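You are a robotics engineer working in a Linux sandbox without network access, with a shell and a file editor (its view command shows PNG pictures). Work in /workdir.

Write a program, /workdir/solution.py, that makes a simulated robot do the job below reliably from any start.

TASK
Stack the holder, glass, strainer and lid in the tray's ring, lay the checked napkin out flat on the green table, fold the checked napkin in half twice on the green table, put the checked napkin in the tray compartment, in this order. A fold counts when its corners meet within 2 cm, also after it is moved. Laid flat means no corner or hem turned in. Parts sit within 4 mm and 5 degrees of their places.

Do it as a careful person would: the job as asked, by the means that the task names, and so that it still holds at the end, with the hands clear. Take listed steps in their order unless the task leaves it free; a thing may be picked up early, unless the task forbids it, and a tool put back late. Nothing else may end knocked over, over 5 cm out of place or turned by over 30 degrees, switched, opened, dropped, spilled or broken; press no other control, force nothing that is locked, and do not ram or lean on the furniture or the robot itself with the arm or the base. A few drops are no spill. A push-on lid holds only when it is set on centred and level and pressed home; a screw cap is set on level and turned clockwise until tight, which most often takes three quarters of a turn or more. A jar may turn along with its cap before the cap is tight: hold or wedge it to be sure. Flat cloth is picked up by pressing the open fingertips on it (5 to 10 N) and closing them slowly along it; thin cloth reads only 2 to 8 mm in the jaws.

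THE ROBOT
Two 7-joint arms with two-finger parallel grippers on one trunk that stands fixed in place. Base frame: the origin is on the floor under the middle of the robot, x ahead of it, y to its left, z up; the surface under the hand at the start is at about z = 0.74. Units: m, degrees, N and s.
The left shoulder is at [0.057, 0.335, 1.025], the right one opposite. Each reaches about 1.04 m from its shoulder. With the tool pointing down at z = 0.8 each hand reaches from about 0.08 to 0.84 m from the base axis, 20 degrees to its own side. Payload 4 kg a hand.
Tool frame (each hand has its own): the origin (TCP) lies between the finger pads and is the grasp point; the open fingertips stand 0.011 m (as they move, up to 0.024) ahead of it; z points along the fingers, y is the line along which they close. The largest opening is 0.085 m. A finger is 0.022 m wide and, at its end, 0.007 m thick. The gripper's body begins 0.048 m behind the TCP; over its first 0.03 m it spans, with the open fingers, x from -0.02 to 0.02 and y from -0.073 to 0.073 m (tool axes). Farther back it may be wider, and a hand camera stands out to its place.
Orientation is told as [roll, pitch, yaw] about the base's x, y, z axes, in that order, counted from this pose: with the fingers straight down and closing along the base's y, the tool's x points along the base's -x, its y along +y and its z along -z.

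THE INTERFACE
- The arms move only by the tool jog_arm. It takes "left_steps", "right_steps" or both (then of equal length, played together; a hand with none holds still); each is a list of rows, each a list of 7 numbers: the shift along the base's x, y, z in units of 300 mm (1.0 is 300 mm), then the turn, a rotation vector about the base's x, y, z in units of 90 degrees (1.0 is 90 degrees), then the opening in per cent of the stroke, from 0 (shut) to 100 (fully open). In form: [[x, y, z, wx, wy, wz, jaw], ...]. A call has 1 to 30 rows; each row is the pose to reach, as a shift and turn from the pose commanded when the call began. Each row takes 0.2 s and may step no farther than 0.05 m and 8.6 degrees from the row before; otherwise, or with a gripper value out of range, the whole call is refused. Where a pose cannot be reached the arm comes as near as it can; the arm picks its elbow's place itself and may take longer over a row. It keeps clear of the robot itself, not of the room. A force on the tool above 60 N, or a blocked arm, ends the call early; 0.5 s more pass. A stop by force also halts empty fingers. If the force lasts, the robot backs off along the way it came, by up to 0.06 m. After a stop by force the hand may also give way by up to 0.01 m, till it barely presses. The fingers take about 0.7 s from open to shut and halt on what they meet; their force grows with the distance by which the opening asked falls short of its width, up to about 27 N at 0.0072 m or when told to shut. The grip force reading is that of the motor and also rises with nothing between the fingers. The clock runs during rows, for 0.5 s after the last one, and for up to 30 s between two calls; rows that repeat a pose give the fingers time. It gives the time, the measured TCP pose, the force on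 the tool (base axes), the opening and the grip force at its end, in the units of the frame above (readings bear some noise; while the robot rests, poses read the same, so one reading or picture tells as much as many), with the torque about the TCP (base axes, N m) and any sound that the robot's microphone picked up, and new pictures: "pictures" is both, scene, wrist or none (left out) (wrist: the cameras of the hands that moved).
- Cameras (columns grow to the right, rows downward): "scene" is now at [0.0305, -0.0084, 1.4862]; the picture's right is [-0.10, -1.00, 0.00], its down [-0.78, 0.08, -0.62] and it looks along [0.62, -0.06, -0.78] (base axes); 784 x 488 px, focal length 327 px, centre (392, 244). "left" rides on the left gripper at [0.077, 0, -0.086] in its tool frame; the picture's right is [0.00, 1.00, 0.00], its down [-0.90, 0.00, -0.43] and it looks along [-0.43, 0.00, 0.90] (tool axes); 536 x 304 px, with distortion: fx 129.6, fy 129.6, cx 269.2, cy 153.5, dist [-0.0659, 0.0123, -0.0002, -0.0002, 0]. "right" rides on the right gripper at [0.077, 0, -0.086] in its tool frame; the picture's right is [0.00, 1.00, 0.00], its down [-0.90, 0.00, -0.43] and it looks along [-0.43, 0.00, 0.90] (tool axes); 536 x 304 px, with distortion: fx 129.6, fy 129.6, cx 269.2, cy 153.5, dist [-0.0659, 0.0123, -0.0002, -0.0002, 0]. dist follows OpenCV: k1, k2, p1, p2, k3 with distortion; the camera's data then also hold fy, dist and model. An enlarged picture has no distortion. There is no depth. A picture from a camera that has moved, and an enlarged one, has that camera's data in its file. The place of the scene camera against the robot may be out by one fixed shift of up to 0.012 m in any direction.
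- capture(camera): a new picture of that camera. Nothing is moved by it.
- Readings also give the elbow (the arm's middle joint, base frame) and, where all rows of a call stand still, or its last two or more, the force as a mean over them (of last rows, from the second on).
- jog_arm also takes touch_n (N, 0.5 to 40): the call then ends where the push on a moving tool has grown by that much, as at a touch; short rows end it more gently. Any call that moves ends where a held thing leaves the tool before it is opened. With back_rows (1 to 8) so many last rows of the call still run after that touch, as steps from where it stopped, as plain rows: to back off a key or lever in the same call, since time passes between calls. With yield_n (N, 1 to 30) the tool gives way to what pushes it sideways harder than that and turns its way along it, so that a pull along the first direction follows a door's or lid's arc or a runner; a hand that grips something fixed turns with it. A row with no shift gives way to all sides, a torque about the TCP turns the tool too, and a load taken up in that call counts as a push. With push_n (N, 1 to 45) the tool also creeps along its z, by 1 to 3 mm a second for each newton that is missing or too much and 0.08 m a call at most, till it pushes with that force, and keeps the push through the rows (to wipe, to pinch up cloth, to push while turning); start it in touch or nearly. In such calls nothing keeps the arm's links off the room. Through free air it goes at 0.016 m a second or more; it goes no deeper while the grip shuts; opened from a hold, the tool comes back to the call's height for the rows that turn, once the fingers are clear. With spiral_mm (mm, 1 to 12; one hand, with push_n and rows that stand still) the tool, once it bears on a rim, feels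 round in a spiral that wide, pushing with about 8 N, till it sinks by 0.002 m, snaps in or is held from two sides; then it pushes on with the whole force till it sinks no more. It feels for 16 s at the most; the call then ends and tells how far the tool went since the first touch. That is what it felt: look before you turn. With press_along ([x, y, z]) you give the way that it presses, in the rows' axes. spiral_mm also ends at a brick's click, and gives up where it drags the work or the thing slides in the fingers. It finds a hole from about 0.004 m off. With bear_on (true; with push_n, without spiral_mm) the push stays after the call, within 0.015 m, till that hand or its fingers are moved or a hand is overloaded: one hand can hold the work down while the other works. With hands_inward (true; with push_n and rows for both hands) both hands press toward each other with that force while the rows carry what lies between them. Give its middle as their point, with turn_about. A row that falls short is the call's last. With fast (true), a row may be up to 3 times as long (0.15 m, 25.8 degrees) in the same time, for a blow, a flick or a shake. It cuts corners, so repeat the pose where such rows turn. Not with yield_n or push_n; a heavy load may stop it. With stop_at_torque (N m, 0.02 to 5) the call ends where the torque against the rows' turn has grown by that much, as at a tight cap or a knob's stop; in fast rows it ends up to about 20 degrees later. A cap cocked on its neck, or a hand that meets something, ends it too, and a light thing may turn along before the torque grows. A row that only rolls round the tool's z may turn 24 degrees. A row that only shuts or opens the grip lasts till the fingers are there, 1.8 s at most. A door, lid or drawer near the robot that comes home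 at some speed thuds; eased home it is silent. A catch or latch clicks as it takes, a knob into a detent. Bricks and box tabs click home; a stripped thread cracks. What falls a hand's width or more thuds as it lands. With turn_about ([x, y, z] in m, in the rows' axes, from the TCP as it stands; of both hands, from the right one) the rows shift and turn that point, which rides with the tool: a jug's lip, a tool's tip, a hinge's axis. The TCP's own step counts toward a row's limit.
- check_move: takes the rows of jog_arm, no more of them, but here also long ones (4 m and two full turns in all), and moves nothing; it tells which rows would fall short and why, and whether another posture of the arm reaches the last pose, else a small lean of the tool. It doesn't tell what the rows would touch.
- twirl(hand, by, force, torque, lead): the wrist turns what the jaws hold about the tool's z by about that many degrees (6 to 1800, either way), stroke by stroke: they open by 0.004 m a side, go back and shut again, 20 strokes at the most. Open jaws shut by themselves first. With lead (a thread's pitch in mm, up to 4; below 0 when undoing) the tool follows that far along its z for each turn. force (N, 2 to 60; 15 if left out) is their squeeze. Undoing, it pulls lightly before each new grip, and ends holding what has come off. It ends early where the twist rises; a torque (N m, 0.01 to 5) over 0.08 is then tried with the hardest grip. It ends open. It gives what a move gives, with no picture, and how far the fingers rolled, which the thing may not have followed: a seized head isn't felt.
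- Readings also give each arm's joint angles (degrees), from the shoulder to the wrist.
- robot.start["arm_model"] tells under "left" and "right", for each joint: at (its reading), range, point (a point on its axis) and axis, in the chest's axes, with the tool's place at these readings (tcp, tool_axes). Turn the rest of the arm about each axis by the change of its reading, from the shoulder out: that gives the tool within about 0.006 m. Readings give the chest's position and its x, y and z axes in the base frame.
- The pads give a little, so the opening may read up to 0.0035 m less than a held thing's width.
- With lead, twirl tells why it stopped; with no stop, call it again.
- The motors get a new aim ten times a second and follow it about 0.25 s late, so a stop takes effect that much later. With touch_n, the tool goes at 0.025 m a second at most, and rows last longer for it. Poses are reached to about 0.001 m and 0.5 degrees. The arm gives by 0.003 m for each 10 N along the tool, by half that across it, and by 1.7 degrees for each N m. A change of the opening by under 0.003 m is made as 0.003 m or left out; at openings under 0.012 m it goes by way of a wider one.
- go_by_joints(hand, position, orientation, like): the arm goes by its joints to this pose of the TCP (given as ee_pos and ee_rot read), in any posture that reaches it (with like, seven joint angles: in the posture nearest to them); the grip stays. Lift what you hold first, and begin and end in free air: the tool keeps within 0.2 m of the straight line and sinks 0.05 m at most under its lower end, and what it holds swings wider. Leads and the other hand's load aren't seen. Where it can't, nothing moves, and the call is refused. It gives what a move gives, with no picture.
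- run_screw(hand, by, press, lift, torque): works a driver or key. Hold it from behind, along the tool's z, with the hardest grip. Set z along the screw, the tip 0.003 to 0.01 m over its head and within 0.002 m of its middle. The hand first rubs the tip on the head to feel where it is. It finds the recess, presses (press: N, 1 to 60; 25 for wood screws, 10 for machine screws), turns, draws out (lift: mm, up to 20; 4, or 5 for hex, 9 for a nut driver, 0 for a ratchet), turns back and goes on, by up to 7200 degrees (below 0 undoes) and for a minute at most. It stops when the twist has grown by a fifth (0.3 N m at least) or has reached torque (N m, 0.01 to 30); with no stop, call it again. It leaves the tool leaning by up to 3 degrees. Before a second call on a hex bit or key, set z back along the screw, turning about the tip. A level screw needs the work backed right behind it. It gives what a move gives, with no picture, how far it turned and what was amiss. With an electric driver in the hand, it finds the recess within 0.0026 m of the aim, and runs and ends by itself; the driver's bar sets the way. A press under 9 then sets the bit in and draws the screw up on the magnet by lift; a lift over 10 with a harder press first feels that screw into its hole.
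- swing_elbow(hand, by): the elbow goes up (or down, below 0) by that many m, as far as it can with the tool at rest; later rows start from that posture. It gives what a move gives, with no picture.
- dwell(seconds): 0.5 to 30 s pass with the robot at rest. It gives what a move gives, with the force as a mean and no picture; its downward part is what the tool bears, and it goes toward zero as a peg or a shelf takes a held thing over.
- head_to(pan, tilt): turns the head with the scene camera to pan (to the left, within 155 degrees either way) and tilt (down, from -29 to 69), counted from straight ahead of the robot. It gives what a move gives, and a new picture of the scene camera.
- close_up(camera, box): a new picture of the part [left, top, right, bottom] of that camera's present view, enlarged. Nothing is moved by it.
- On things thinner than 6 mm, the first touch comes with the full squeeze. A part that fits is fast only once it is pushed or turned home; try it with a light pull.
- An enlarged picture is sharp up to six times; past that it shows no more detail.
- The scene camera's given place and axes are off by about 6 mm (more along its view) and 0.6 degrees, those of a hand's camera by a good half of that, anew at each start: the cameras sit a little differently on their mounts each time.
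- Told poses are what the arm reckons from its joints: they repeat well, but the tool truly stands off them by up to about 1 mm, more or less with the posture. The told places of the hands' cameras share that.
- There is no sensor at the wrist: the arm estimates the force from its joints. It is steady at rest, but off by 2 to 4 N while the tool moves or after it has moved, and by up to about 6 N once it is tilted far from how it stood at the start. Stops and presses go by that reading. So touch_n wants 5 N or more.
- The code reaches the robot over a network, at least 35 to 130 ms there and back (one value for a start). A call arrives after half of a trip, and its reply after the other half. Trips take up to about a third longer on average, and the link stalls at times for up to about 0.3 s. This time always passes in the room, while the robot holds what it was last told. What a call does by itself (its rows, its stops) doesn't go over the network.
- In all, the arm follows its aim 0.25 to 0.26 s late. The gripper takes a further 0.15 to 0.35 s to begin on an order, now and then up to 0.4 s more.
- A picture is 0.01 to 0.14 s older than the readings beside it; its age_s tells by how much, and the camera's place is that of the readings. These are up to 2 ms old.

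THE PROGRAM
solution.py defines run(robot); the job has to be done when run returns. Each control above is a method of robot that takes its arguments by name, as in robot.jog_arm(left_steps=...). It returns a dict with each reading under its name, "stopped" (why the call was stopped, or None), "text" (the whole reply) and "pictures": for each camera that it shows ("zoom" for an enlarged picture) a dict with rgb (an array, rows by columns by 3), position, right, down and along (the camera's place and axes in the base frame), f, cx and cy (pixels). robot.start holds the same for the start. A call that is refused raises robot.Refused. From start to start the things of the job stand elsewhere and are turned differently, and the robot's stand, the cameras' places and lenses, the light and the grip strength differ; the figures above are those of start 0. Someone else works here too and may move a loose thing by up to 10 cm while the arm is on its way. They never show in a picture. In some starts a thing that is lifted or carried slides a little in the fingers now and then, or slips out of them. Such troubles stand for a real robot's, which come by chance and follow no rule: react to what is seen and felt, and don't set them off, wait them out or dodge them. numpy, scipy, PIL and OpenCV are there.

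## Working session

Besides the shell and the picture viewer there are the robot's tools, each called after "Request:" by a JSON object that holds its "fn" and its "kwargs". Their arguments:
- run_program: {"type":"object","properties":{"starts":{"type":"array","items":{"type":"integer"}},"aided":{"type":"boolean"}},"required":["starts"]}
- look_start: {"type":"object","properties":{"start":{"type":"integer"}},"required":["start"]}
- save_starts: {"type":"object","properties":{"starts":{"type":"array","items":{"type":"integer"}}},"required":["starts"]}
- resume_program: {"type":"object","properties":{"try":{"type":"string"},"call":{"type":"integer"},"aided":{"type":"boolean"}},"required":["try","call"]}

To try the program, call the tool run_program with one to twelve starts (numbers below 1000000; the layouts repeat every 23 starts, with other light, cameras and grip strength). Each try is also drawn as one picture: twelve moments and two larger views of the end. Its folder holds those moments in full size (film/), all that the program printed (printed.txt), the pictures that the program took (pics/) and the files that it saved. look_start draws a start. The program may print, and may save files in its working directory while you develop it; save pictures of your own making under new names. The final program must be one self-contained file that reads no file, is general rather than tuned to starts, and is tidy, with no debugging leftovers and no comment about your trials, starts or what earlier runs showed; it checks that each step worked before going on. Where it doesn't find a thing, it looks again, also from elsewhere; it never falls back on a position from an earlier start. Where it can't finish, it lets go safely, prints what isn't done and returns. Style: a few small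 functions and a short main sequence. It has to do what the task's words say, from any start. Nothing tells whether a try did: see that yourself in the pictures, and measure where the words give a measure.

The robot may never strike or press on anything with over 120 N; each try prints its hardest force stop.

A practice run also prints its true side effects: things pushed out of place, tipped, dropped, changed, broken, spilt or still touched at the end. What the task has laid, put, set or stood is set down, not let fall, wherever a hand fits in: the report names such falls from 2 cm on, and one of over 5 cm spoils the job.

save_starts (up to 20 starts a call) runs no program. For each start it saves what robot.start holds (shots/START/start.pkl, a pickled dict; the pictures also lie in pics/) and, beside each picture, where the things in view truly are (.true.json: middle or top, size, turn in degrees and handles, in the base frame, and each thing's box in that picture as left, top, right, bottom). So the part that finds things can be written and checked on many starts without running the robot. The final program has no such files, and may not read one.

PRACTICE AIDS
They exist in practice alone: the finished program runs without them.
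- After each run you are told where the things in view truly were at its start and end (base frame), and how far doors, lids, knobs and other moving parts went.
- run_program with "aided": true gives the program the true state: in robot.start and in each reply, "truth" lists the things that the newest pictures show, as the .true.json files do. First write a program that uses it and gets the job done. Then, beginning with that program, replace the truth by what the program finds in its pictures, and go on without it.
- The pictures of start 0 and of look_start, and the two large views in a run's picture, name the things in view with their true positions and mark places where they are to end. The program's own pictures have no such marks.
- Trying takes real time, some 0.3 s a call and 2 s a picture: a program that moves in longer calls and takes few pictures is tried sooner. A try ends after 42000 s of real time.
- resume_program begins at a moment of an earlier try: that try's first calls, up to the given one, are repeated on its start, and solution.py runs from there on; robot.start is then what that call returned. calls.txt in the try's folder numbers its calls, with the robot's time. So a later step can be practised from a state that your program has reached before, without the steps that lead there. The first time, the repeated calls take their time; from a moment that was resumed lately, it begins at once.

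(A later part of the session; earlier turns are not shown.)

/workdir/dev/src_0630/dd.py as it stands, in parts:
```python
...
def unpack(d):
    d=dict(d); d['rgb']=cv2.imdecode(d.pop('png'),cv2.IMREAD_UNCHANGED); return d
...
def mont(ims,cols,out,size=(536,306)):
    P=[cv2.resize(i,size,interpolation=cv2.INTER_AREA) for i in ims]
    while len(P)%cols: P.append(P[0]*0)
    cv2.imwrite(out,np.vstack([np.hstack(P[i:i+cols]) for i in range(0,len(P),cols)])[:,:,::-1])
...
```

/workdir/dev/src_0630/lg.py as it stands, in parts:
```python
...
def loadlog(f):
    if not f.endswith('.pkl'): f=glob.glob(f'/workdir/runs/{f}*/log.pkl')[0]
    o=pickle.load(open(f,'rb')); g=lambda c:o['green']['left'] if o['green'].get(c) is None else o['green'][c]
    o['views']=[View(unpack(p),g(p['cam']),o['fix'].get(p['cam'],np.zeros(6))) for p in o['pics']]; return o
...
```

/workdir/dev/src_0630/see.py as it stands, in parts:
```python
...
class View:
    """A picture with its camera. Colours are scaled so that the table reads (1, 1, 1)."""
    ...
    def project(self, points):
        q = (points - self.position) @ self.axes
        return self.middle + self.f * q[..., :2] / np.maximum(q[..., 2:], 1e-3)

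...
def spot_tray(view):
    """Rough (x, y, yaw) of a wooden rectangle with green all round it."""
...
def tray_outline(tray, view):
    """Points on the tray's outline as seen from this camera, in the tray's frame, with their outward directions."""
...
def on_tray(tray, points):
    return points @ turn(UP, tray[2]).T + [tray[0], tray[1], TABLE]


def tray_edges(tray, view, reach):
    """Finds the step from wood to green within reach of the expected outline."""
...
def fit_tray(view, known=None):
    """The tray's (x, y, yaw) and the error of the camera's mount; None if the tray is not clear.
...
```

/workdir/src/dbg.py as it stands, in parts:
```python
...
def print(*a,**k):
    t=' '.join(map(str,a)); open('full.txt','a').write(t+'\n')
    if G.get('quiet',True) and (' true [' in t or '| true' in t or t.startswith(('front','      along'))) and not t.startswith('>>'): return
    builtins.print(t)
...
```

```bash
cd /workdir/src; cat napkin.py fold.py main.py
```

```text
# ---------------------------------------------------------------- seeing the napkin

SIDE = 0.314
CHECK = 0.0291
OFF_MIDDLE = 0.19
CLOTH = TABLE + 0.001


class Napkin:
    """The napkin's outline, with its corners in the order near left, near right, far right, far left.

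    Places on the cloth are counted in checks, with whole numbers on the red stripes.
    """

    def __init__(self, view, outline):
        self.view, self.outline = view, outline
        self.share = cv2.contourArea(np.float32(outline[:, :2])) / SIDE ** 2
        hull = outline[cv2.convexHull(np.float32(outline[:, :2]), returnPoints=False)[:, 0]]
        quads = [widest_quad(hull, start) for start in range(0, 90, 15)]
        corners = max(quads, key=lambda quad: cv2.contourArea(np.float32(quad[:, :2])))
        self.centre = corners.mean(0)
        diagonals = np.array([towards(135 + 90 * k) for k in range(4)])
        self.corners = max((np.roll(corners, k, 0) for k in range(4)),
                           key=lambda c: (unit(c - self.centre) * diagonals).sum() - 8 * max(0, 0.24 - norm(c[1] - c[2])))

    def span(self, point, way):
        """Where the line through point along way enters and leaves the cloth."""
        near = self.outline[np.abs((self.outline - point) @ leftward(way)) < 0.012]
        along = (near - point) @ way
        middle = (along.min() + along.max()) / 2
        return point + way * np.median(along[along < middle]), point + way * np.median(along[along >= middle])

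    def ruler(self, k):
        """Points along the side from corner k, and the count of checks at each."""
        a, b = self.corners[k], self.corners[(k + 1) % 4]
        way, t = unit(b - a), np.arange(0, norm(b - a), 0.001)
        points = a + t[:, None] * way
        red = stripes(self.view, points, leftward(way))
        wave = (red - red.mean()) * np.exp(-2j * np.pi * t / CHECK) * np.clip(np.minimum(t, t[-1] - t) / 0.008, 0, 1)
        return points, t / CHECK + np.unwrap(np.angle(gaussian_filter1d(wave, 20, mode="constant"))) / (2 * np.pi)

    def middle_mark(self, k):
        """Where the middle of this side and of the opposite one falls: a little before or behind a stripe."""
        marks = [sign * self.ruler(side)[1][[0, -1]].mean() for sign, side in ((1, k), (-1, (k + 2) % 4))]
        return np.copysign(OFF_MIDDLE, np.sin(2 * np.pi * np.array(marks)).sum())

    def halfway(self, k, mark):
        """The point near the middle of the side from corner k where the checks show this mark."""
        points, checks = self.ruler(k)
        return points[np.abs(checks - mark - np.round(checks[[0, -1]].mean() - mark)).argmin()]

    def sharpness(self, k):
        """How far corner k stands out from the hems beside it; a corner that is turned in is blunt."""
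        near = self.outline[np.abs(norm(self.outline - self.corners[k]) - 0.014) < 0.002] - self.corners[k]
        inward = unit(inset(self.corners, k, 1) - self.corners[k])
        sides = [near[near @ leftward(inward) * sign > 0] @ inward for sign in (1, -1)]
        return np.mean([side.mean() if len(side) else 0 for side in sides])

    def flat(self):
        """Whether the whole area, all the checks along each hem and four sharp corners show."""
        return self.share > 0.955 and all(np.ptp(self.ruler(k)[1]) > 10.4 and self.sharpness(k) > 0.0072 for k in range(4))

    def still_in(self, view):
        """Whether a newer view shows no table where the cloth was."""
        inside = self.outline + 0.007 * unit(self.centre - self.outline)
        return np.mean(redness(view.sample(view.project(inside))) < 0.1) < 0.07


def inset(corners, k, depth):
    return corners[k] + depth * (unit(corners[(k + 1) % 4] - corners[k]) + unit(corners[k - 1] - corners[k]))


def widest_quad(hull, start):
    """Four points of the hull, anticlockwise, that enclose as much as any near them."""
    quad = np.array([hull[(hull @ towards(start + 90 * k)).argmax()] for k in range(4)])
    for k in list(range(4)) * 3:
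        quad[k] = hull[(hull @ leftward(quad[k - 1] - quad[(k + 1) % 4])).argmax()]
    return quad


def spot_napkin(view, z=CLOTH):
    """The patch of red checks, if all of it is in view."""
    red = redness(view.image)
    cloth = cv2.morphologyEx(np.uint8((red > 0.17) & (blueness(view.image) > -0.14)), cv2.MORPH_OPEN, np.ones((5, 5)))
    checks = np.uint8((red > 0.62) & (cloth > 0))
    count, labels = cv2.connectedComponents(cloth)
    votes = np.bincount(labels[checks > 0], minlength=count)
    if votes.max() < 150:
        return None
    patch = np.uint8(labels == votes.argmax())
    pixels = max(cv2.findContours(patch, cv2.RETR_EXTERNAL, cv2.CHAIN_APPROX_NONE)[0], key=len)[:, 0]
    outline = view.onto(pixels, z)
    unchecked = cv2.distanceTransform(1 - checks, cv2.DIST_L2, 3)[patch > 0].max() / view.scale(outline[0])
    if pixels.min() < 2 or (pixels.max(0) > np.array(patch.shape[::-1]) - 3).any() or unchecked > 0.05:
        return None
    return Napkin(view, outline)


def stripes(view, points, aside):
    """How red the cloth is beside each point, over the width of one check."""
    band = points[:, None] + np.arange(0.01, 0.01 + CHECK, 0.002)[:, None] * aside
    return np.nan_to_num(redness(view.sample(view.project(band)))).mean(1)


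def way_to_mark(view, point, way, aside, mark):
    """How far it is along way from point to the nearest place where the checks show this mark."""
    t = np.arange(-1, 1, 0.02)
    wave = stripes(view, point + CHECK * t[:, None] * way, aside) * (1 + np.cos(np.pi * t))
    return CHECK * np.angle((wave * np.exp(2j * np.pi * (t + mark))).sum()) / (2 * np.pi)


def cloth_edge(view, point, inward):
    """Where the cloth begins on the line through point; None if that is not near."""
    t = np.arange(-0.016, 0.0161, 0.0005)
    band = point + t[:, None, None] * inward + np.linspace(-0.018, 0.018, 13)[:, None] * leftward(inward)
    red = redness(view.sample(view.project(band)))
    table = np.median(red[:4])
    covered = (red > table + 0.13).mean(1)
    if not abs(table) < 0.12 or covered[:4].mean() > 0.2 or covered[-4:].mean() < 0.8:
        return None
    return point + inward * (t[-1] - 0.0005 * covered.sum())


def table_front(view, tray):
    """The x of the table's near edge to the right of the tray."""
    grid = plan_grid(0.002, TABLE, (0.15, tray[1] - 0.5), (tray[0], tray[1] - 0.15))
    green = np.abs(redness(view.sample(view.project(grid)))) < 0.12
    solid = cv2.erode(np.uint8(green), np.ones((9, 1)), anchor=(0, 0)).mean(1) > 0.3
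    return grid[solid.argmax(), 0, 0]


# ---------------------------------------------------------------- handling the napkin

HOVER = 0.92
NEAR, FAR = (0, 1), (3, 2)
SPLAY = (14, -12)
TRAIL = 0.12
HANG = 0.175
# How hanging cloth is laid down: distance still to go, height, and share of the hands' roll.
LANDING = np.array([(0.22, HANG, 0), (0.185, 0.14, 0.3), (0.11, 0.08, 0.75), (0.04, 0.038, 1), (0, 0.025, 1)])
# How fingers shut on a crease: stages of (opening, roll that keeps the outer finger on the table).
SCOOP = (((42, 6), (42, 6), (42, 6), (34, 7.2), (26, 9)), ((18, 6), (18, 6)), ((10, 0), (10, 0)))


def parked(tray):
    """Where the hands wait, out of the scene camera's way to the right of the tray."""
    return {"left": (np.array([tray[0] - 0.1, max(0.1, tray[1]), 0.96]), tool(-255)),
            "right": (np.array([tray[0] - 0.085, min(-0.45, tray[1] - 0.54), 0.96]), tool(-255))}


def touching(point, axes, jaw, height):
    """The pose that has the fingertips' lowest edge at this height over point."""
    edge = fingertips(jaw / 100 * STROKE) * axes[:, 2] - 0.011 * np.clip(axes[2, 0] / 0.04, -1, 1) * axes[:, 0]
    edge -= 0.007 * np.clip(axes[2, 1] / 0.1, -1, 1) * axes[:, 1]
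    return level(point) + UP * height - edge, axes, jaw


def fingertip(axes, jaw, side):
    """From the TCP to the tip of the finger on this side; with no side, to the middle between the tips."""
    width = jaw / 100 * STROKE
    return axes[:, 2] * fingertips(width) + axes[:, 1] * np.sign(axes[:, 1] @ side) * width / 2


def abreast(points, pitches):
    """Holds (point, axes) for two hands that stand side by side and close across the line between them."""
    way = points[1] - points[0]
    return {h: (p, within_reach(h, p + 0.045 * UP, tool(heading(way) - 180, pitch), -leftward(way)))
            for h, p, pitch in zip(HANDS, points, pitches)}


def towing(start, ahead, end, last=90):
    """Points for the fingers, each with a heading, that line a trailing napkin up with end early and draw it there."""
    course, rear = heading(ahead) % 360, level(start) - TRAIL * ahead
    way = [(level(start), course)]
    while (point := rear + TRAIL * towards(course))[1] < end[1]:
        if norm(point - way[-1][0]) > 0.016:
            way.append((point, course))
        course += np.clip(last + heading([0.025, (end - rear) @ leftward(towards(last))]) - course, -3, 3)
        rear = rear + 0.002 * towards(course)
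    return way + [(point, course)]


class Folder:
    """Spreads, folds and puts away the napkin with both hands."""

    def __init__(self, arms, eyes, tray):
        self.arms, self.eyes, self.tray = arms, eyes, tray
        self.park = parked(tray)
        self.stand_back()
        self.front = table_front(eyes.look("scene"), tray)
        self.left = min(on_tray(tray, TRAY_SIZE * [i, j, 0] / 2)[1] for i in (-1, 1) for j in (-1, 1))
        self.middle = np.array([self.front + 0.21, self.left - 0.21, CLOTH])
        self.napkin = self.marks = self.pitches = None

    def tips(self, hand):
        position, axes = self.arms.pose(hand)
        return position + TIP * axes[:, 2]

    def stand_back(self):
        """Takes both hands up and out of the scene camera's way."""
        arms = self.arms
        arms.go({h: [aloft(h, self.tips(h), arms.pose(h)[1], HOVER)] for h in HANDS if self.tips(h)[2] < HOVER - 0.01})
        if not all(arms.arrived(h, *self.park[h]) for h in HANDS):
            arms.travel(self.park)

    def look(self):
        """Finds the napkin; if need be in a wider view, and with the hands farther aside."""
        for aside in (0, 0.14):
            self.park = {h: (p + [0, side * aside, 0], axes) for side, (h, (p, axes)) in zip((1, -1), self.park.items())}
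            self.stand_back()
            for half in (0.22, 0.34, 0.5):
                self.napkin = spot_napkin(self.eyes.look("scene", self.middle, half), self.middle[2])
                if self.napkin:
                    return self.napkin
        raise Trouble("the napkin is not to be seen")

    def hover(self, holds, jaw, height):
        """Brings the fingertips to this height over the holds."""
        if max(norm(level(self.tips(h) - point)) for h, (point, _) in holds.items()) > 0.08:
            self.arms.travel({h: aloft(h, *hold, HOVER) for h, hold in holds.items()}, jaw=jaw)
            self.arms.raise_elbows()
        self.arms.go({h: [touching(*hold, jaw, height)] for h, hold in holds.items()})

    def press_on(self, holds, jaw, force):
        """Sets the fingertips on the cloth; gives the options that keep them pressed there, or None if it was moved."""
        self.hover(holds, jaw, 0.785)
        if not self.napkin.still_in(self.eyes.look("scene", self.napkin.centre, 0.22)):
            return None
        offset = max(0.0, *(self.arms.state[h + "_force"][2] for h in holds))
        self.arms.go({h: [touching(*hold, jaw, TABLE + 0.004)] for h, hold in holds.items()}, step=0.021)
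        return dict(push_n=force + offset, press_along=[0, 0, -1])

    def drag(self, pair, depth, goal):
        """Presses shut fingertips on the cloth this deep inside two corners and slides them to goal(corners, k)."""
        for _ in range(3):
            corners = self.look().corners
            starts, ends = [inset(corners, k, depth) for k in pair], [goal(corners, k) for k in pair]
            yaw = np.clip(heading(starts[1] - starts[0]), -115, -65) - 180
            close = min(norm(starts[1] - starts[0]), norm(ends[1] - ends[0])) < 0.22
            holds = {}
            for h, a, b, pitch in zip(HANDS, starts, ends, (18, -12) if close else (6, -6)):
                farthest = max(a, b, key=lambda p: norm(p - SHOULDER[h]))
                holds[h] = a, within_reach(h, farthest + 0.04 * UP, tool(yaw, pitch))
            pressing = self.press_on(holds, 0, 6)
            if pressing:
                self.arms.go({h: [()] * 3 for h in HANDS}, **pressing)
                self.arms.go({h: [(self.arms.pose(h)[0] + level(b - a),)] for h, a, b in zip(HANDS, starts, ends)},
                             step=0.015, **pressing)
                return

    def lay_flat(self):
        """Pulls the corners out into a square beside the tray. A push inward first rolls out what is tucked under."""
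        deep, wide = SIDE + 0.015, SIDE + 0.004
        square = np.array([[0, 0, 0], [0, -wide, 0], [deep, -wide, 0], [deep, 0, 0]]) + [self.front + 0.025, self.left - 0.038, CLOTH]
        self.drag(NEAR, 0.02, lambda corners, k: inset(square, k, 0.02))
        for pair in (FAR, NEAR, FAR, NEAR, FAR):
            self.drag(pair, 0.045, lambda corners, k: inset(corners, k, 0.07))
            self.drag(pair, 0.02, lambda corners, k: inset(square, k, 0.02))
            if self.look().flat():
                self.marks = self.napkin.middle_mark(1), self.napkin.middle_mark(0)
                return
        raise Trouble("the napkin does not lie flat")

    def gather(self, holds, pressing, stages, still=np.zeros(3)):
        """Shuts the pressing fingers in stages; tells whether all hold some cloth. The finger on one side can stay still."""
        arms = self.arms
        for stage in stages:
            paths = {h: [] for h in holds}
            for h, (_, axes) in holds.items():
                tip = arms.pose(h)[0] + fingertip(arms.pose(h)[1], arms.jaw[h], still)
                for k, (jaw, roll) in enumerate(stage):
                    rolled = turn(-leftward(still), roll) @ axes
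                    # A row without a shift would wait for the fingers.
                    nudge = 0.001 * level(axes[:, 0]) * (k % 2 == 0)
                    paths[h].append((tip + nudge - fingertip(rolled, jaw, still), rolled, jaw))
            with suppress(Slipped):
                arms.go(paths, **pressing)
        with suppress(Slipped):
            arms.go({h: [(arms.pose(h)[0] + 0.003 * UP,), (None, None, 0)] for h in holds})
        if min(arms.width(h) for h in holds) > EMPTY:
            return True
        self.let_go(np.zeros(3), holds)
        return False

    def pinch(self, holds, jaw, firm):
        """Gathers a ridge of cloth in each hand. Fingers that have halted with less than the firm force shut anew."""
        pressing = self.press_on(holds, jaw, 8)
        stages = [[(narrower, 0) for narrower in stage] for stage in ((jaw, *range(jaw, 25, -8), 26), (18, 18))]
        if not (pressing and self.gather(holds, pressing, stages)):
            return False
        for _ in range(3):
            with suppress(Slipped):
                self.arms.go({h: [(None, None, 4), (None, None, 0)] for h in holds if self.arms.state[h + "_gripper_force"] < firm})
        return True

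    def swing(self, stations, pull=0.0):
        """Carries the held edge through stations of (middle, height, heading, left roll, right roll)."""
        half = (norm(level(self.tips("right") - self.tips("left"))) + pull) / 2
        paths = {h: [] for h in HANDS}
        for middle, height, way, *rolls in stations:
            for h, side, pitch, roll in zip(HANDS, (-1, 1), self.pitches, rolls):
                axes = turn(towards(way), roll) @ tool(way - 180, pitch)
                paths[h].append(aloft(h, middle + side * half * towards(way), axes, TABLE + height))
        if not self.arms.carry(paths, 0.035):
            raise Trouble("the hands cannot carry the napkin all the way")

    def held_edge(self):
        left, right = self.tips("left"), self.tips("right")
        return (left + right) / 2, heading(right - left)

    def let_go(self, ahead, hands=HANDS):
        """Opens the fingers, keeping the one over the cloth where it is, and draws them off."""
        paths = {}
        for hand in hands:
            position, axes = self.arms.pose(hand)
            paths[hand] = [(position + ahead * jaw / 200 * STROKE + 0.001 * k * UP, None, jaw) for k, jaw in enumerate((15, 30, 30, 30), 1)]
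            upright = turn(leftward(ahead), -0.3 * np.degrees(np.arcsin(-axes[:, 2] @ ahead))) @ axes
            paths[hand].append(aloft(hand, self.tips(hand) + 0.04 * ahead, upright, self.tips(hand)[2] + 0.035))
        self.arms.go(paths)

    def sight(self, ends, mark, jaw):
        """Measures both ends of a fold line with the hands' cameras; None if the cloth does not end there."""
        way = unit(ends[1] - ends[0])
        self.hover(abreast([end - 0.035 * way for end in ends], SPLAY), jaw, 0.81)
        found = []
        for hand, end, inward in zip(HANDS, ends, (way, -way)):
            view = self.eyes.look(hand, end + 0.015 * inward, 0.05)
            found.append(cloth_edge(view, end + leftward(way) * way_to_mark(view, end, leftward(way), inward, mark), inward))
        return None if any(end is None for end in found) else found

    def take_across(self, ends, mark, insets, pitches, jaw, firm, pull):
        """Pinches both ends of a fold line and lifts them until the two halves hang; tells whether that worked."""
        ends = self.sight(ends, mark, jaw)
        if ends is None:
            return False
        way = unit(ends[1] - ends[0])
        if not self.pinch(abreast((ends[0] + insets[0] * way, ends[1] - insets[1] * way), pitches), jaw, firm):
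            return False
        self.pitches = pitches
        middle, way = self.held_edge()
        try:
            self.swing([(middle, height, way, 0, 0) for height in (0.03, HANG)], pull=pull)
        except Slipped:
            self.swing([(middle, 0.008, way, 0, 0)])
            self.let_go(np.zeros(3))
            return False
        return True

    def lay_down(self, end, way, ahead, first, last, further=0.0):
        """Trails the hanging cloth onto the table while the hands roll over, so that it leaves the fingers nearly straight.

        Drawing it further along the table rolls out a hem that has landed tucked under.
        """
        self.swing([(end - (back + further) * ahead, height, way, *np.add(first, share * np.subtract(last, first)))
                    for back, height, share in LANDING] + [(end, LANDING[-1, 1], way, *last)])
        self.let_go(ahead)

    def check_size(self, share, what):
        if abs(self.look().share / share - 1) > 0.12:
            raise Trouble(f"{what} has not come out even")

    def fold_once(self):
        """Lifts the middle line and lays the hanging halves down with the crease towards the tray.

        The half that comes to lie below is left a little longer, so that the next pinch takes both layers.
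        """
        for _ in range(3):
            mark = self.marks[0] - 0.0005 / CHECK
            left, right = self.napkin.halfway(3, -mark), self.napkin.halfway(1, mark)
            if self.take_across(self.napkin.span(left, unit(right - left)), mark, (0.006, 0.022), (14, 14), 42, 15, 0.003):
                break
            self.lay_flat()
        else:
            raise Trouble("the fingers do not get hold of the napkin")
        middle, way = self.held_edge()
        end = np.array([self.front + 0.02 + SIDE / 2, min(self.left - 0.13, -0.19), TABLE])
        self.swing([((middle + end - LANDING[0, 0] * towards(90)) / 2, HANG, way / 2, -25, -5)])
        self.lay_down(end, 0, towards(90), (-45, -10), (-52, -43))
        self.check_size(1 / 2, "the first fold")

    def fold_again(self):
        """Lifts the middle of the folded strip and lays its halves down with the crease towards the robot."""
        for _ in range(3):
            napkin, mark = self.napkin, self.marks[1]
            ends = napkin.span(napkin.halfway(1, mark), -leftward(unit(napkin.corners[3] - napkin.corners[0])))
            if self.take_across(ends, mark, (-0.002, 0.008), (14, 4), 50, 0, 0.001):
                break
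            self.look()
        else:
            raise Trouble("the fingers do not get hold of the napkin")
        self.lay_down(np.array([0.6, self.held_edge()[0][1], TABLE]), -90, towards(180), (60, 60), (60, 60), 0.05)
        self.check_size(1 / 4, "the second fold")

    def scoop(self, ahead):
        """Takes the middle of the crease that faces about this way with the right hand; gives the way it truly faces.

        One finger presses behind the crease, which raises it; the other one slides along the table and under it.
        """
        for _ in range(3):
            corners = self.napkin.corners
            ahead = max(-leftward(unit(np.roll(corners, -1, 0) - corners)), key=lambda outward: outward @ ahead)
            edge, axes = self.napkin.span(self.napkin.centre, ahead)[1], tool(heading(ahead) + 90)
            axes = within_reach("right", edge + 0.04 * UP, axes, ahead)
            self.hover({"right": (edge, axes)}, 50, 0.81)
            edge = cloth_edge(self.eyes.look("right", edge, 0.05), edge, -ahead)
            jaw, roll = SCOOP[0][0]
            pressing = edge is not None and self.press_on({"right": (edge, turn(leftward(ahead), roll) @ axes)}, jaw, 8)
            if pressing and self.gather({"right": (edge, axes)}, pressing, SCOOP, -ahead):
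                return ahead
            self.look()
        raise Trouble("the fingers do not get hold of the folded napkin")

    def tow(self, ahead):
        """Draws the napkin over the table and the tray's rim. It stays low, as its halves would shift if it hung."""
        end = on_tray(self.tray, COMPARTMENT + [-0.018, 0.07, 0])
        places = [self.left - 0.12, self.left - 0.07, self.left - 0.03, self.left + 0.05, end[1] - 0.04, end[1]]
        path = []
        for k, (point, way) in enumerate(towing(self.tips("right"), ahead, end)):
            axes = turn(towards(way + 90), np.interp(k, [0, 2, 9], [0, 10, 20])) @ tool(way + 90)
            path.append(aloft("right", point, axes, TABLE + np.interp(point[1], places, [0.012, 0.04, 0.06, 0.06, 0.035, 0.018])))
        if not self.arms.carry({"right": path}, 0.03):
            raise Trouble("the hand cannot draw the napkin all the way")
        self.let_go(towards(90), ["right"])

    def put_away(self):
        ahead, compartment = towards(180), on_tray(self.tray, COMPARTMENT + 0.012 * UP)
        self.park["left"] = compartment + [-0.05, 0.3, 0.22], tool(-255)
        self.stand_back()
        for _ in range(3):
            try:
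                self.tow(self.scoop(ahead))
                break
            except Slipped:
                ahead = towards(yaw_of(self.arms.pose("right")[1]) - 90)
                self.let_go(ahead, ["right"])
                self.look()
        self.middle = compartment
        corners = (self.look().corners - self.middle) @ turn(UP, self.tray[2])
        if (np.abs(corners) > COMPARTMENT_SIZE / 2).any() or abs(4 * self.napkin.share - 1) > 0.2:
            raise Trouble("the napkin does not lie folded in the compartment")


# ---------------------------------------------------------------- the job

def let_go_safely(arms):
    """Sets down whatever the hands hold and lifts them clear."""
    holding = [h for h in HANDS if arms.jaw[h] < 1 and arms.width(h) > EMPTY]
    with suppress(Slipped):
        arms.go({h: [(level(arms.pose(h)[0]) + UP * (TABLE + 0.03),)] for h in holding}, step=0.005, touch_n=6)
    arms.go({h: [(None, None, min(100, 100 * (arms.width(h) + 0.02) / STROKE))] for h in holding})
    arms.go({h: [(arms.pose(h)[0] + UP * max(0, 0.96 - arms.pose(h)[0][2]),)] for h in HANDS})


def steps(arms, eyes):
    """Does the job, pausing after each of its steps."""
    stacker = Stacker(arms, eyes, survey(arms, eyes))
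    yield stacker.build()
    folder = Folder(arms, eyes, stacker.tray)
    yield folder.lay_flat()
    yield folder.fold_once()
    yield folder.fold_again()
    yield folder.put_away()
    yield stacker.check()


def run(robot):
    arms = Arms(robot)
    left_to_do = ["the stack", "laying the napkin flat", "the first fold", "the second fold", "putting the napkin away",
                  "the last check of the stack"]
    try:
        for _ in steps(arms, Eyes(robot, arms)):
            left_to_do.pop(0)
        print("The job is done.")
    except (Trouble, robot.Refused) as trouble:
        print(f"Stopped: {trouble}. Not done: {', '.join(left_to_do)}.")
        let_go_safely(arms)
```

```bash
cd /workdir/src; cat dbg.py lay.py xs.py xe.py sheet.py gs.sh rs.sh mk.sh
```

```text
import pickle, time, traceback
def truth(r): return {t['name']:t for t in r.get('truth',[])}
def show(a,h,tag=''):
    l=a.state; print(f"{l['time_s']} {tag} {h} p={l[h+'_ee_pos']} r={l[h+'_ee_rot']} F={l[h+'_force']} w={l[h+'_gripper_width']} g={l[h+'_gripper_force']}")
def pack(pic):
    d={k:v for k,v in pic.items() if k!='rgb'}; d['png']=cv2.imencode('.png',pic['rgb'])[1]; return d
np.set_printoptions(precision=4,suppress=True,linewidth=170)
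NAMES={'holder':'glass holder','glass':'tea glass','strainer':'tea strainer','lid':'strainer lid','ring':'tea tray'}
LOG={'pics':[],'notes':[]}; TRUTH={}; G={}
def now(): return G['arms'].state['time_s']
def spy(robot):
    orig=robot.close_up
    class R:
        def __getattr__(s,k): return getattr(robot,k)
        def close_up(s,**kw):
            r=orig(**kw); d=pack(r['pictures']['zoom']); d.update(cam=kw['camera'],box=kw['box'],truth=truth(r),t=now()); LOG['pics'].append(d); TRUTH.update(truth(r)); return r
        def jog_arm(s,**kw):
            r=robot.jog_arm(**kw)
            if r['stopped'] and 'touch_n' not in kw: print(r['time_s'],'  STOP',r['stopped'][:160])
            for x in r['text'].split('\n'):
                if 'reach' in x or 'sound' in x.lower() or 'left the' in x: print(r['time_s'],'  !',x[:160])
            return r
        def swing_elbow(s,**kw):
            e=G['arms'].state[kw['hand']+'_elbow']; r=robot.swing_elbow(**kw); print(now(),'  elbow',kw['hand'],np.round(e,2),np.round(r[kw['hand']+'_elbow'],2)); return r
        def go_by_joints(s,**kw): print(now(),'  BY JOINTS',kw['hand']); return robot.go_by_joints(**kw)
    TRUTH.update(truth(robot.start)); LOG['truth0']=dict(TRUTH); LOG['start']={k:pack(v) for k,v in robot.start['pictures'].items()}
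    return R()
def hook(owner,name,after=None,before=None):
    get,put=(owner.__getitem__,owner.__setitem__) if isinstance(owner,dict) else (lambda k:getattr(owner,k),lambda k,v:setattr(owner,k,v))
    f=get(name)
    def g(*a,**k):
        if before: before(*a,**k)
        r=f(*a,**k)
        if after:
            try: after(r,*a,**k)
            except Exception: traceback.print_exc()
        return r
    put(name,g)
def note(tag,part,ref=None):
    t=TRUTH.get(NAMES[part.shape.name])
    LOG['notes'].append(dict(tag=tag,name=part.shape.name,n=len(LOG['pics']),foot=part.foot,axis=part.axis,truth=t,pose=G['arms'].pose('left'),ref=ref))
    print(f"{now()} {tag} {part.shape.name} mid {part.middle} tilt {angle(part.axis,UP):.1f} sc {part.score:.2f}",'' if part.handle is None else 'h %.0f'%heading(part.handle),'' if ref is None else f'off {np.round((part.foot-ref)*1000,1)}','| true',t and (t.get('centre'),t.get('tilt'),t.get('yaw')))
def dump():
    LOG.update(fix=G['eyes'].fix,green=G['eyes'].green)
    if 'f' in G: LOG.update(tray=G['f'].tray,marks=G['f'].marks)
    pickle.dump(LOG,open('log.pkl','wb'))
def corners():
    t=TRUTH.get('checked napkin')
    if not t: return None,''
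    c=np.array(t['own_corners']); return c,f"true {c.tolist()} sides {np.round(norm(c-np.roll(c,-1,0))*1000)} diag {np.round(norm(c[:2]-c[2:])*1000)} top {t['top_z']} open {t['lies_open']}"
def seen(n,f):
    c,txt=corners(); LOG['notes'].append(dict(tag='look',name='napkin',n=len(LOG['pics']),corners=n.corners,truth=TRUTH.get('checked napkin')))
    e='' if c is None or n.share<0.53 else np.round([(q-c[norm(c-q).argmin()])[:2]*1000 for q in n.corners]).astype(int).tolist()
    print(f"{now()} look {txt}\n      seen {np.round(n.corners[:,:2],3).tolist() if c is None or n.share<0.53 else ''} share {n.share:.3f} err {e} checks {[round(float(np.ptp(n.ruler(k)[1])),2) for k in range(4)]} sharp {[round(float(n.sharpness(k))*1000,1) for k in range(4)]}")
def peek(f,tag):
    f.eyes.look('scene',f.middle+[0,0.05,0.04],0.25); c,txt=corners()
    LOG['notes'].append(dict(tag=tag,name='napkin',n=len(LOG['pics']),corners=None,truth=TRUTH.get('checked napkin'))); print(now(),tag,txt); return c
def pinched(r,f,holds,*a,**k):
    A=f.arms; hs=list(holds); way=unit(holds['right'][0]-holds['left'][0]) if len(hs)==2 else towards(-90)
    print(now(),'pinch',r,[(A.width(h),A.state[h+'_gripper_force'],A.state[h+'_force'][2]) for h in hs],'drift',[round(float((f.tips(h)-holds[h][0])@leftward(way))*1000,1) for h in hs])
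    c=peek(f,'pinched')
    if c is not None: print('      along',np.round((c-f.tips(hs[0]))@leftward(way)*1000).tolist())
    if len(hs)==1: rel('scooped')
def rel(tag):
    c,_=corners()
    if c is None: return
    d=lambda a,b:np.round((c[a]-c[b])*1000).astype(int).tolist()
    print(f'>> {tag}: c3-c0 {d(3,0)} c2-c1 {d(2,1)} c1-c0 {d(1,0)} c2-c0 {d(2,0)} max {round(max(norm(a-b) for a in c for b in c)*1000)}')
def sighted(r,f,ends,mark,*a):
    print(now(),'sight',mark,'shift',None if r is None else [np.round((a-b)[:2]*1000,1).tolist() for a,b in zip(r,ends)],'ends',None if r is None else np.round(r,4)[:,:2].tolist())
    if r is not None and norm(r[0]-r[1])<0.2:
        v=G['view']; w=unit(r[0]-r[1]); hem=f.marks[0]-5.34
        s=[way_to_mark(v,r[1]+0.045*w,w,sg*leftward(w),hem+0.045/CHECK) for sg in (1,-1)]; print('      stagger',np.round(np.array(s)*1000,1))
def swung(r,f,stations,**k):
    if k.get('pull') and len(stations)>1: peek(f,'hang'); rel('hang'); print('      grips',[(f.arms.width(h),f.arms.state[h+'_gripper_force']) for h in HANDS])
def watch(arms,tray):
    st=Sighting(Shape('s',[(34,0),(34,132)],[(1,1)],(1,1),[(0,1)]*3,clear=True),on_tray(tray,RING_PLACE),UP); rows=arms.rows
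    def spied(paths,step,swing):
        r=rows(paths,step,swing)
        for h in r:
            g=min(st.gap(hand_points(p,a,j/100*STROKE)) for p,a,j in r[h])
            if g<0.028: print(f'{now()}   NEAR stack {h} {g:.3f}')
        return r
    arms.rows=spied
def hooks():
    g=globals()
    hook(Arms,'__init__',lambda r,a,*_:G.update(arms=a)); hook(Eyes,'__init__',lambda r,e,*_:G.update(eyes=e))
    hook(Eyes,'look',lambda r,*a:G.update(view=r))
    hook(g,'survey',lambda r,a,e:print(now(),'tray',r,{k:np.round(v*1000,1).tolist() for k,v in e.fix.items()},(TRUTH.get('tea tray') or {}).get('centre')))
    hook(g,'fit_tray',lambda r,v,k=None:G.setdefault('trays',[]).append(r and np.round(r[0]*[1000,1000,1],1).tolist()))
    hook(Stacker,'build',lambda r,s:print('trays',G['trays']))
    hook(g,'measure',lambda r,p,*a:note('measure',r,p.foot)); hook(g,'spot',lambda r,*a:note('spot',r))
    hook(Stacker,'pick',lambda r,s,p,h,a:show(s.arms,'left',('picked' if r else 'MISSED')+(' top' if h is p.shape.hold else ' WAIST')))
    hook(Stacker,'lower',lambda r,s,p:show(s.arms,'left','lowered' if r else 'NOT HOME'))
    hook(Stacker,'seated',lambda r,s,sh,*a:print(now(),'seated',sh.name,r,'real',round(time.time()-G['t0'])))
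    hook(Folder,'__init__',lambda r,f,a,e,t:(G.update(f=f),watch(a,t),print('front',f.front,'left',f.left)))
    hook(Folder,'look',seen); hook(Folder,'gather',pinched); hook(Folder,'sight',sighted); hook(Folder,'swing',swung)
    hook(Folder,'press_on',lambda r,*a:r or print(now(),'MOVED'))
    for k in ('lay_flat','fold_once','fold_again','put_away'): hook(Folder,k,lambda r,f,k=k:(print(now(),'==',k,'done; real',round(time.time()-G['t0'])),k=='lay_flat' or rel(k)))
def resume(robot,run):
    import glob
    o=pickle.load(open(glob.glob(f'/workdir/runs/{run}*/log.pkl')[0],'rb'))
    st=dict(robot.dwell(seconds=0.5)); st['pictures']={c:robot.capture(camera=c)['pictures'][c] for c in CAMERAS}
    robot.start=st; arms=Arms(robot); eyes=Eyes(robot,arms); eyes.fix=o['fix']; eyes.green=o['green']
    return arms,eyes,o
job=run
def run(robot):
    G['t0']=time.time(); robot=spy(robot); hooks()
    try: dev(robot)
    except Trouble as e: print('TROUBLE',e)
    finally: dump(); print('real',time.time()-G['t0'])
def dev(robot): job(robot)
def folder(robot,run,look=True):
    arms,eyes,o=resume(robot,run); sb=Folder.stand_back; Folder.stand_back=lambda s:None
    tf=table_front; globals()['table_front']=lambda v,t:round((t[0]-0.205)/0.025)*0.025-0.002
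    f=Folder(arms,eyes,o['tray']); Folder.stand_back=sb; f.marks=o['marks']
    if look: f.look()
    return f

import builtins
def print(*a,**k):
    t=' '.join(map(str,a)); open('full.txt','a').write(t+'\n')
    if G.get('quiet',True) and (' true [' in t or '| true' in t or t.startswith(('front','      along'))) and not t.startswith('>>'): return
    builtins.print(t)
def variant():
    import glob
    done=''.join(open(p).read() for p in glob.glob('/workdir/runs/0[3-9]*/printed.txt')+glob.glob('/workdir/runs/[1-9]*/printed.txt'))
    for k,v in V.items():
        if f'VARIANT {k} ' not in done: print('VARIANT',k,v); return v
    raise Trouble('no variant left')
def stage(f,tag,wrist=False):
    peek(f,tag); c,_=corners(); L,R=f.tips('left'),f.tips('right'); w=unit(level(R-L)); n=leftward(w)
    if c is None: return
    d=lambda a,b:np.round(np.array([(c[a]-c[b])@w,(c[a]-c[b])@n,c[a][2]-c[b][2]])*1000).astype(int).tolist()
    lean=[[round(float(np.degrees(np.arcsin(f.arms.pose(h)[1][:,2]@u)))) for u in (w,n)] for h in HANDS]
    print(f">> {tag}: c3-c0 {d(3,0)} c2-c1 {d(2,1)} back {np.round((L-c)@n*1000).astype(int).tolist()} z {np.round((c[:,2]-TABLE)*1000).astype(int).tolist()} lean {lean}")
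    if wrist:
        for h in HANDS: f.eyes.look(h)
LAYOUTS=np.array([[0.632,-0.328],[0.562,-0.107],[0.634,-0.294],[0.639,-0.208],[0.623,-0.239],[0.629,-0.196],[0.642,-0.208],[0.581,-0.125],[0.64,-0.091],[0.666,-0.23],[0.713,-0.197],[0.706,-0.291],[0.677,-0.258],[0.675,-0.157],[0.684,-0.291],[0.603,-0.328],[0.626,-0.146],[0.685,-0.264],[0.634,-0.264],[0.518,-0.161],[0.615,-0.303],[0.604,-0.194],[0.597,-0.297]])
def layout(): return int(norm(LAYOUTS-LOG['truth0']['checked napkin']['centre'][:2]).argmin())
def print(*a,**k):
    t=' '.join(map(str,a)); open('full.txt','a').write(t+'\n')
    if t.startswith(('TROUBLE','Stopped','The job')) or (G.get('loud') and t.startswith('##')): builtins.print(t[:200])
def packet(f,tag,way,look=True):
    if look: peek(f,tag)
    c,_=corners(); a=-towards(way); s=leftward(a)
    d=[[int(round(1000*(c[k]-c[0])@u)) for k in (3,2,1)] for u in (a,s)]
    print(f'## {tag} along {d[0]} lat {d[1]} max {round(max(norm(p-q) for p in c for q in c)*1000)}')
def cloth_only(robot):
    arms=Arms(robot); eyes=Eyes(robot,arms); st=Stacker(arms,eyes,survey(arms,eyes)); st.find_ring(); st.rise()
    return Folder(arms,eyes,st.tray)
def tracer():
    def after(r,a,paths,*x,**k):
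        if G.get('trace') and paths: print('   trace',now(),[(round(a.jaw[h]),round(a.width(h)*1e4),round(a.state[h+'_gripper_force']),round(a.state[h+'_force'][2]),round(float((a.pose(h)[0]+a.pose(h)[1][:,2]*fingertips(a.width(h)))[2]*1000-740),1)) for h in HANDS])
    hook(Arms,'go',after)
    hook(Folder,'gather',lambda *a,**k:G.update(trace=False),lambda *a,**k:G.update(trace=True))
def pick(order,**factors):
    L=layout(); k=order.index(L); v={n:x[k%len(x)] for n,x in factors.items()}; print('## layout',L,v); return v
def frame(f,tag,cam=False):
    f.eyes.look('scene',level(f.tips('left'))+[0.03,-0.05,0.76],0.16); c,_=corners()
    way=yaw_of(f.arms.pose('left')[1])-90; a=-towards(way); s=leftward(a); t=f.tips('left')
    if c is None: return print('##',tag,'unseen')
    print(f"## {tag} tip {np.round(t*1000).astype(int).tolist()} way {wrap(way):.0f} c0 {[int(round(1000*(c[0]-t)@u)) for u in (a,s)]} along {[int(round(1000*(c[k]-c[0])@a)) for k in (3,2,1)]} lat {[int(round(1000*(c[k]-c[0])@s)) for k in (3,2,1)]} z {np.round((c[[0,3,2,1],2]-TABLE)*1000).astype(int).tolist()}")
def staged(f,every=3):
    fo=f.arms.follow
    def follow(paths,step):
        p=paths['left']; frame(f,'t0')
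        for k in range(0,len(p),every): fo({'left':p[k:k+every]},step); frame(f,f't{k+every}')
        return True
    f.arms.follow=follow
def finish(f):
    f.middle=on_tray(f.tray,COMPARTMENT+0.012*UP); f.park['left']=f.middle+[-0.05,0.3,0.22],tool(-255); f.look(); packet(f,'final',85,False)
    c,_=corners(); print('## top',TRUTH['checked napkin']['top_z'],'box',np.round((f.napkin.corners-f.middle)[:,:2]*1000).astype(int).tolist())
def state(f,tag,way=180):
    f.look(); packet(f,tag+f" top {TRUTH['checked napkin']['top_z']}",way,False)
def pat(f,a,b,jaw=0,force=6,slide=None):
    c=f.napkin.corners; p=c[0]+a*unit(c[3]-c[0])+b*unit(c[1]-c[0])
    holds={'left':(p,within_reach('left',p+0.04*UP,tool(-90),towards(180)))}
    pressing=f.press_on(holds,jaw,force); f.arms.go({'left':[()]*3},**pressing)
    if slide is not None: f.arms.go({'left':[(f.arms.pose('left')[0]+slide,)]},step=0.006,**pressing)
def towing_old(start, ahead, end):
    """Points on a smooth way from start to end, each with the heading of a napkin that trails behind it."""
    t = np.linspace(0, 1, 200)[:, None]
    lead = min(0.1, (end[1] - start[1]) / 3)
    out, bend = start + lead * ahead, np.array([end[0] - lead / 2, start[1] + lead, 0])
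    points = level((1 - t) ** 3 * start + 3 * t * (1 - t) ** 2 * out + 3 * t ** 2 * (1 - t) * bend + t ** 3 * end)
    way = [(points[0], heading(ahead))]
    for before, point in zip(points, points[1:]):
        ahead = unit(point - before + TRAIL * ahead)
        if norm(point - way[-1][0]) > 0.016:
            way.append((point, heading(ahead)))
    return way + [(points[-1], heading(ahead))]


def dev(robot):
    v=pick([7,8,9,12,2,1,13,3,14,15,16,18],first=[60,40]); tracer()
    f=cloth_only(robot); f.lay_flat(); f.fold_once(); ld=f.lay_down; sw=f.swing
    f.lay_down=lambda e,w,a,first,last,fu:ld(e,w,a,(v['first'],)*2,last,fu if v['first']==60 else 0.04)
    def s2(st,pull=0.0):
        if len(st)<5: return sw(st,pull=pull)
        sw(st); peek(f,'landed'); packet(f,'landed',180,False)
    f.swing=s2
    try: f.fold_again()
    finally: packet(f,f"fold2 top {round(TRUTH['checked napkin']['top_z']*1000-740)}",180,False)
    try: f.put_away()
    finally: packet(f,'final',88,False); print('## box',np.round((f.napkin.corners-f.middle)[:,:2]*1000).astype(int).tolist())
exec(open('lg.py').read())
def sheet(runs,t0=0,t1=1e9,cols=3,size=(520,325),crop=0.12,cams=CAMERAS):
    ims=[]
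    for r in runs:
        P=loadlog(r)['pics']; last=None
        for p in P:
            if t0<p['t']<t1 and p['cam'] in cams and (p['cam'],p['t'])!=last:
                im=unpack(p)['rgb']; h,w=im.shape[:2]; last=p['cam'],p['t']
                if p['cam']=='scene': im=im[int(h*crop):int(h*(1-crop)),int(w*crop):int(w*(1-crop))]
                im=cv2.resize(im,size,interpolation=cv2.INTER_AREA); cv2.putText(im,f"{r} {p['t']}",(5,18),0,0.6,(255,255,255),2); ims.append(im)
    mont(ims,cols,'/tmp/a.png',size); print(len(ims))
def shots(r,ts,crop=0.1,size=(480,400)):
    o=loadlog(r); out=[]
    for p in o['pics']:
        if any(abs(p['t']-t)<0.35 for t in ts):
            im=unpack(p)['rgb']; h,w=im.shape[:2]; im=cv2.resize(im[int(h*crop):int(h*(1-crop)),int(w*crop):int(w*(1-crop))],size,interpolation=cv2.INTER_AREA); cv2.putText(im,f"{r} {p['cam']} {p['t']}",(5,18),0,0.6,(255,255,255),2); out.append(im)
    return out
#!/bin/sh
cd /workdir/src; ./rs.sh $1 | sed 's/TROUBLE the napkin does not lie folded in the compartment/ALARM/' | cut -c1-330; for d in ../runs/$1*; do echo ${d##*start} $(grep -E ' pinch |grips' $d/full.txt | tail -n +3 | sed 's/drift.*//; s/0\.00//g; s/^[0-9. ]*//; s/pinch //' | tr -d ',\n') $(grep -E 'BY JOINTS|  ! |NEAR' $d/full.txt | cut -c1-70 | head -3); done
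#!/bin/sh
date; cd /workdir/runs; for d in $1*; do echo "${d#*_start} $(grep -E '^## layout' $d/full.txt | cut -c11- | tr -d "'{}:,") f1 $(grep '>> fold_once' $d/full.txt | cut -c15- | sed 's/c1-c0.*//; s/c.-c. //g' | tr -d ,) hang $(grep '>> hang' $d/full.txt | tail -1| cut -c9- | sed 's/c2-c0.*//; s/c.-c. //g'| tr -d ,) $(grep -E '^## [^l]|TROUBLE|^Stopped' $d/full.txt | cut -c1-90 | sed 's/^## //; s/along //; s/lat //; s/moved[^]]*]//; s/share//' | tr -d , | tr '\n' '|')"; done
#!/bin/sh
cd /workdir/src; cat "$@" > ../solution.py; python3 -c "import ast;ast.parse(open('/workdir/solution.py').read())"
```

```bash
cd /workdir/src; cat lg.py; python3 - <<'EOF'
from sheet import *
for r in ('095_start335','095_start340'):
    o=loadlog(r); P=o['pics']
    print(r,len(P),[(p['cam'],p['t']) for p in P[:8]],{k:None if v is None else np.round(v) for k,v in o['green'].items()}, {k:np.round(v*1000,1).tolist() for k,v in o['fix'].items()})
    print(o['truth0']['tea tray'])
    for p in P[:7]:
        if o['green'][p['cam']] is None: continue
        v=View(unpack(p),o['green'][p['cam']],o['fix'][p['cam']] if p['cam']!='scene' else np.zeros(6))
        print(p['cam'],p['box'],spot_tray(v),fit_tray(v))
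EOF
```

```text
exec(''.join(open(f).read() for f in open('ALL').read().split()))
import sys,time,glob; from dd import *
np.set_printoptions(precision=4,suppress=True,linewidth=150)
def loadlog(f):
    if not f.endswith('.pkl'): f=glob.glob(f'/workdir/runs/{f}*/log.pkl')[0]
    o=pickle.load(open(f,'rb')); g=lambda c:o['green']['left'] if o['green'].get(c) is None else o['green'][c]
    o['views']=[View(unpack(p),g(p['cam']),o['fix'].get(p['cam'],np.zeros(6))) for p in o['pics']]; return o
SH={s.name:s for s in PARTS}
def rgb(v): return (v.image*[100,120,100]).clip(0,255).astype(np.uint8).copy()
def draw(v,sh,foot,ax,n=400,half=0.06):
    c=foot+ax*sh.height/2; u=v.project(c); s=half*v.f/norm(c-v.position); k=n/(2*s)
    M=np.array([[k,0,n/2-k*u[0]],[0,k,n/2-k*u[1]]]); im=(cv2.warpAffine(v.image,M,(n,n),flags=cv2.INTER_CUBIC)*[100,120,100]).clip(0,255).astype(np.uint8).copy()
    d=v.position-foot; e=unit(d-(d@ax)*ax); P=sh.marks@np.array([e,np.cross(ax,e),ax,foot])
    e=np.degrees(np.arctan2(d@ax-sh.height/2,norm(d-(d@ax)*ax))); W=sh.weights(norm(c-v.position))[int((e+92)/4)]
    for u,w in zip(v.project(P)*k+M[:,2],W):
        if w>0.0003 and np.isfinite(u).all() and abs(u).max()<1e4: cv2.circle(im,tuple(map(int,u.round())),1,(255,0,255),-1)
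    return im
095_start335 21 [('scene', 0.0), ('scene', 0.0), ('left', 8.6), ('right', 8.6), ('left', 8.6), ('left', 8.6), ('scene', 14.1), ('scene', 14.1)] {'scene': array([ 96., 119.,  99.], dtype=float32), 'left': array([ 96., 114.,  90.], dtype=float32), 'right': None} {'scene': [0.0, 0.0, 0.0, 0.0, 0.0, 0.0], 'left': [2.5, -1.9, 2.2, 4.4, 1.4, -0.1], 'right': [-1.1, 0.2, 0.6, 0.2, 0.1, -0.0]}
{'name': 'tea tray', 'centre': [0.63, 0.195, 0.75], 'size': [0.236, 0.336, 0.02], 'yaw': -90.0, 'tilt': 0, 'foot_top_z': [0.74, 0.76]}
scene [0, 0, 784, 488] [0.635 0.195 0.   ] (array([ 0.6322,  0.1958, -0.0237]), array([0., 0., 0., 0., 0., 0.]))
scene [227, 158, 495, 325] [0.635 0.19  0.   ] (array([ 0.6308,  0.1949, -0.0706]), array([0., 0., 0., 0., 0., 0.]))
left [195, 150, 344, 234] None None
left [110, 26, 426, 206] [0.635 0.19  0.   ] None
left [0, 0, 536, 304] [0.63  0.195 0.   ] (array([0.6298, 0.1926, 0.0081]), array([ 0.0025, -0.0019,  0.0022,  0.0044,  0.0014, -0.0001]))
scene [0, 0, 784, 488] [0.635 0.195 0.   ] (array([ 0.6341,  0.1966, -0.1993]), array([0., 0., 0., 0., 0., 0.]))
095_start340 21 [('scene', 0.0), ('scene', 0.0), ('left', 8.6), ('right', 8.6), ('left', 8.6), ('left', 8.6), ('scene', 16.3), ('scene', 16.3)] {'scene': array([ 94., 114.,  96.], dtype=float32), 'left': array([103., 131., 113.], dtype=float32), 'right': None} {'scene': [0.0, 0.0, 0.0, 0.0, 0.0, 0.0], 'left': [-0.4, -2.1, 1.1, 2.0, 3.0, 2.9], 'right': [3.5, -1.7, 1.1, 1.3, -0.3, -2.8]}
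{'name': 'tea tray', 'centre': [0.58, 0.045, 0.75], 'size': [0.236, 0.336, 0.02], 'yaw': -90.0, 'tilt': 0, 'foot_top_z': [0.74, 0.76]}
scene [0, 0, 784, 488] [0.58 0.05 0.  ] (array([ 0.5856,  0.0543, -0.1868]), array([0., 0., 0., 0., 0., 0.]))
scene [222, 173, 498, 345] [0.58 0.05 0.  ] (array([ 0.5781,  0.0535, -0.2798]), array([0., 0., 0., 0., 0., 0.]))
left [194, 149, 344, 234] None None
left [111, 26, 426, 205] [0.575 0.04  0.   ] None
left [0, 0, 536, 304] [0.575 0.04  0.   ] (array([ 0.5791,  0.0467, -0.1637]), array([-0.0004, -0.0021,  0.0011,  0.002 ,  0.003 ,  0.0029]))
scene [0, 0, 784, 488] [0.58 0.05 0.  ] (array([ 0.5831,  0.0545, -0.2636]), array([0., 0., 0., 0., 0., 0.]))
```

```bash
cd /workdir/src; python3 - <<'EOF'
from sheet import *
ims=[]
for r in ('095_start335','095_start340','095_start334'):
    o=loadlog(r); p=o['pics'][4]
    v=View(unpack(p),o['green']['left'],o['fix']['left'])
    g=spot_tray(v); im=unpack(p)['rgb'].copy()
    t=o['truth0']['tea tray']['centre']; true=np.array([t[0],t[1],0])
    for reach in (0.018,0.006,0.003):
        pts,px,n=tray_edges(g,v,reach); print(r,reach,len(pts),len(tray_edges(true,v,reach)[0]))
    pts,px,n=tray_edges(g,v,0.018)
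    for u in px: cv2.circle(im,tuple(map(int,u)),2,(255,0,255),-1)
    for u in v.project(on_tray(true,tray_outline(true,v)[0])): cv2.circle(im,tuple(map(int,u)),1,(0,0,255),-1)
    print(im.shape, fit_tray(v), [fit_tray(View(unpack(q),o['green']['left'],o['fix']['left'])) is not None for q in o['pics'] if q['cam']=='left'][:10])
    ims.append(im)
mont(ims,2,'/tmp/a.png',(784,444))
EOF
```

```text
095_start335 0.018 160 160
095_start335 0.006 160 160
095_start335 0.003 160 160
(306, 536, 3) None [False, False, True, False, False, False, False, False, False]
095_start340 0.018 160 160
095_start340 0.006 120 160
095_start340 0.003 120 160
(306, 536, 3) None [False, False, True, False, True, False, False, False, False]
095_start334 0.018 160 160
095_start334 0.006 160 160
095_start334 0.003 160 160
(306, 536, 3) (array([0.6304, 0.0944, 0.1558]), array([-0.0041,  0.0008, -0.0019,  0.0001,  0.0004,  0.0013])) [False, True, True, False, False, False]
```

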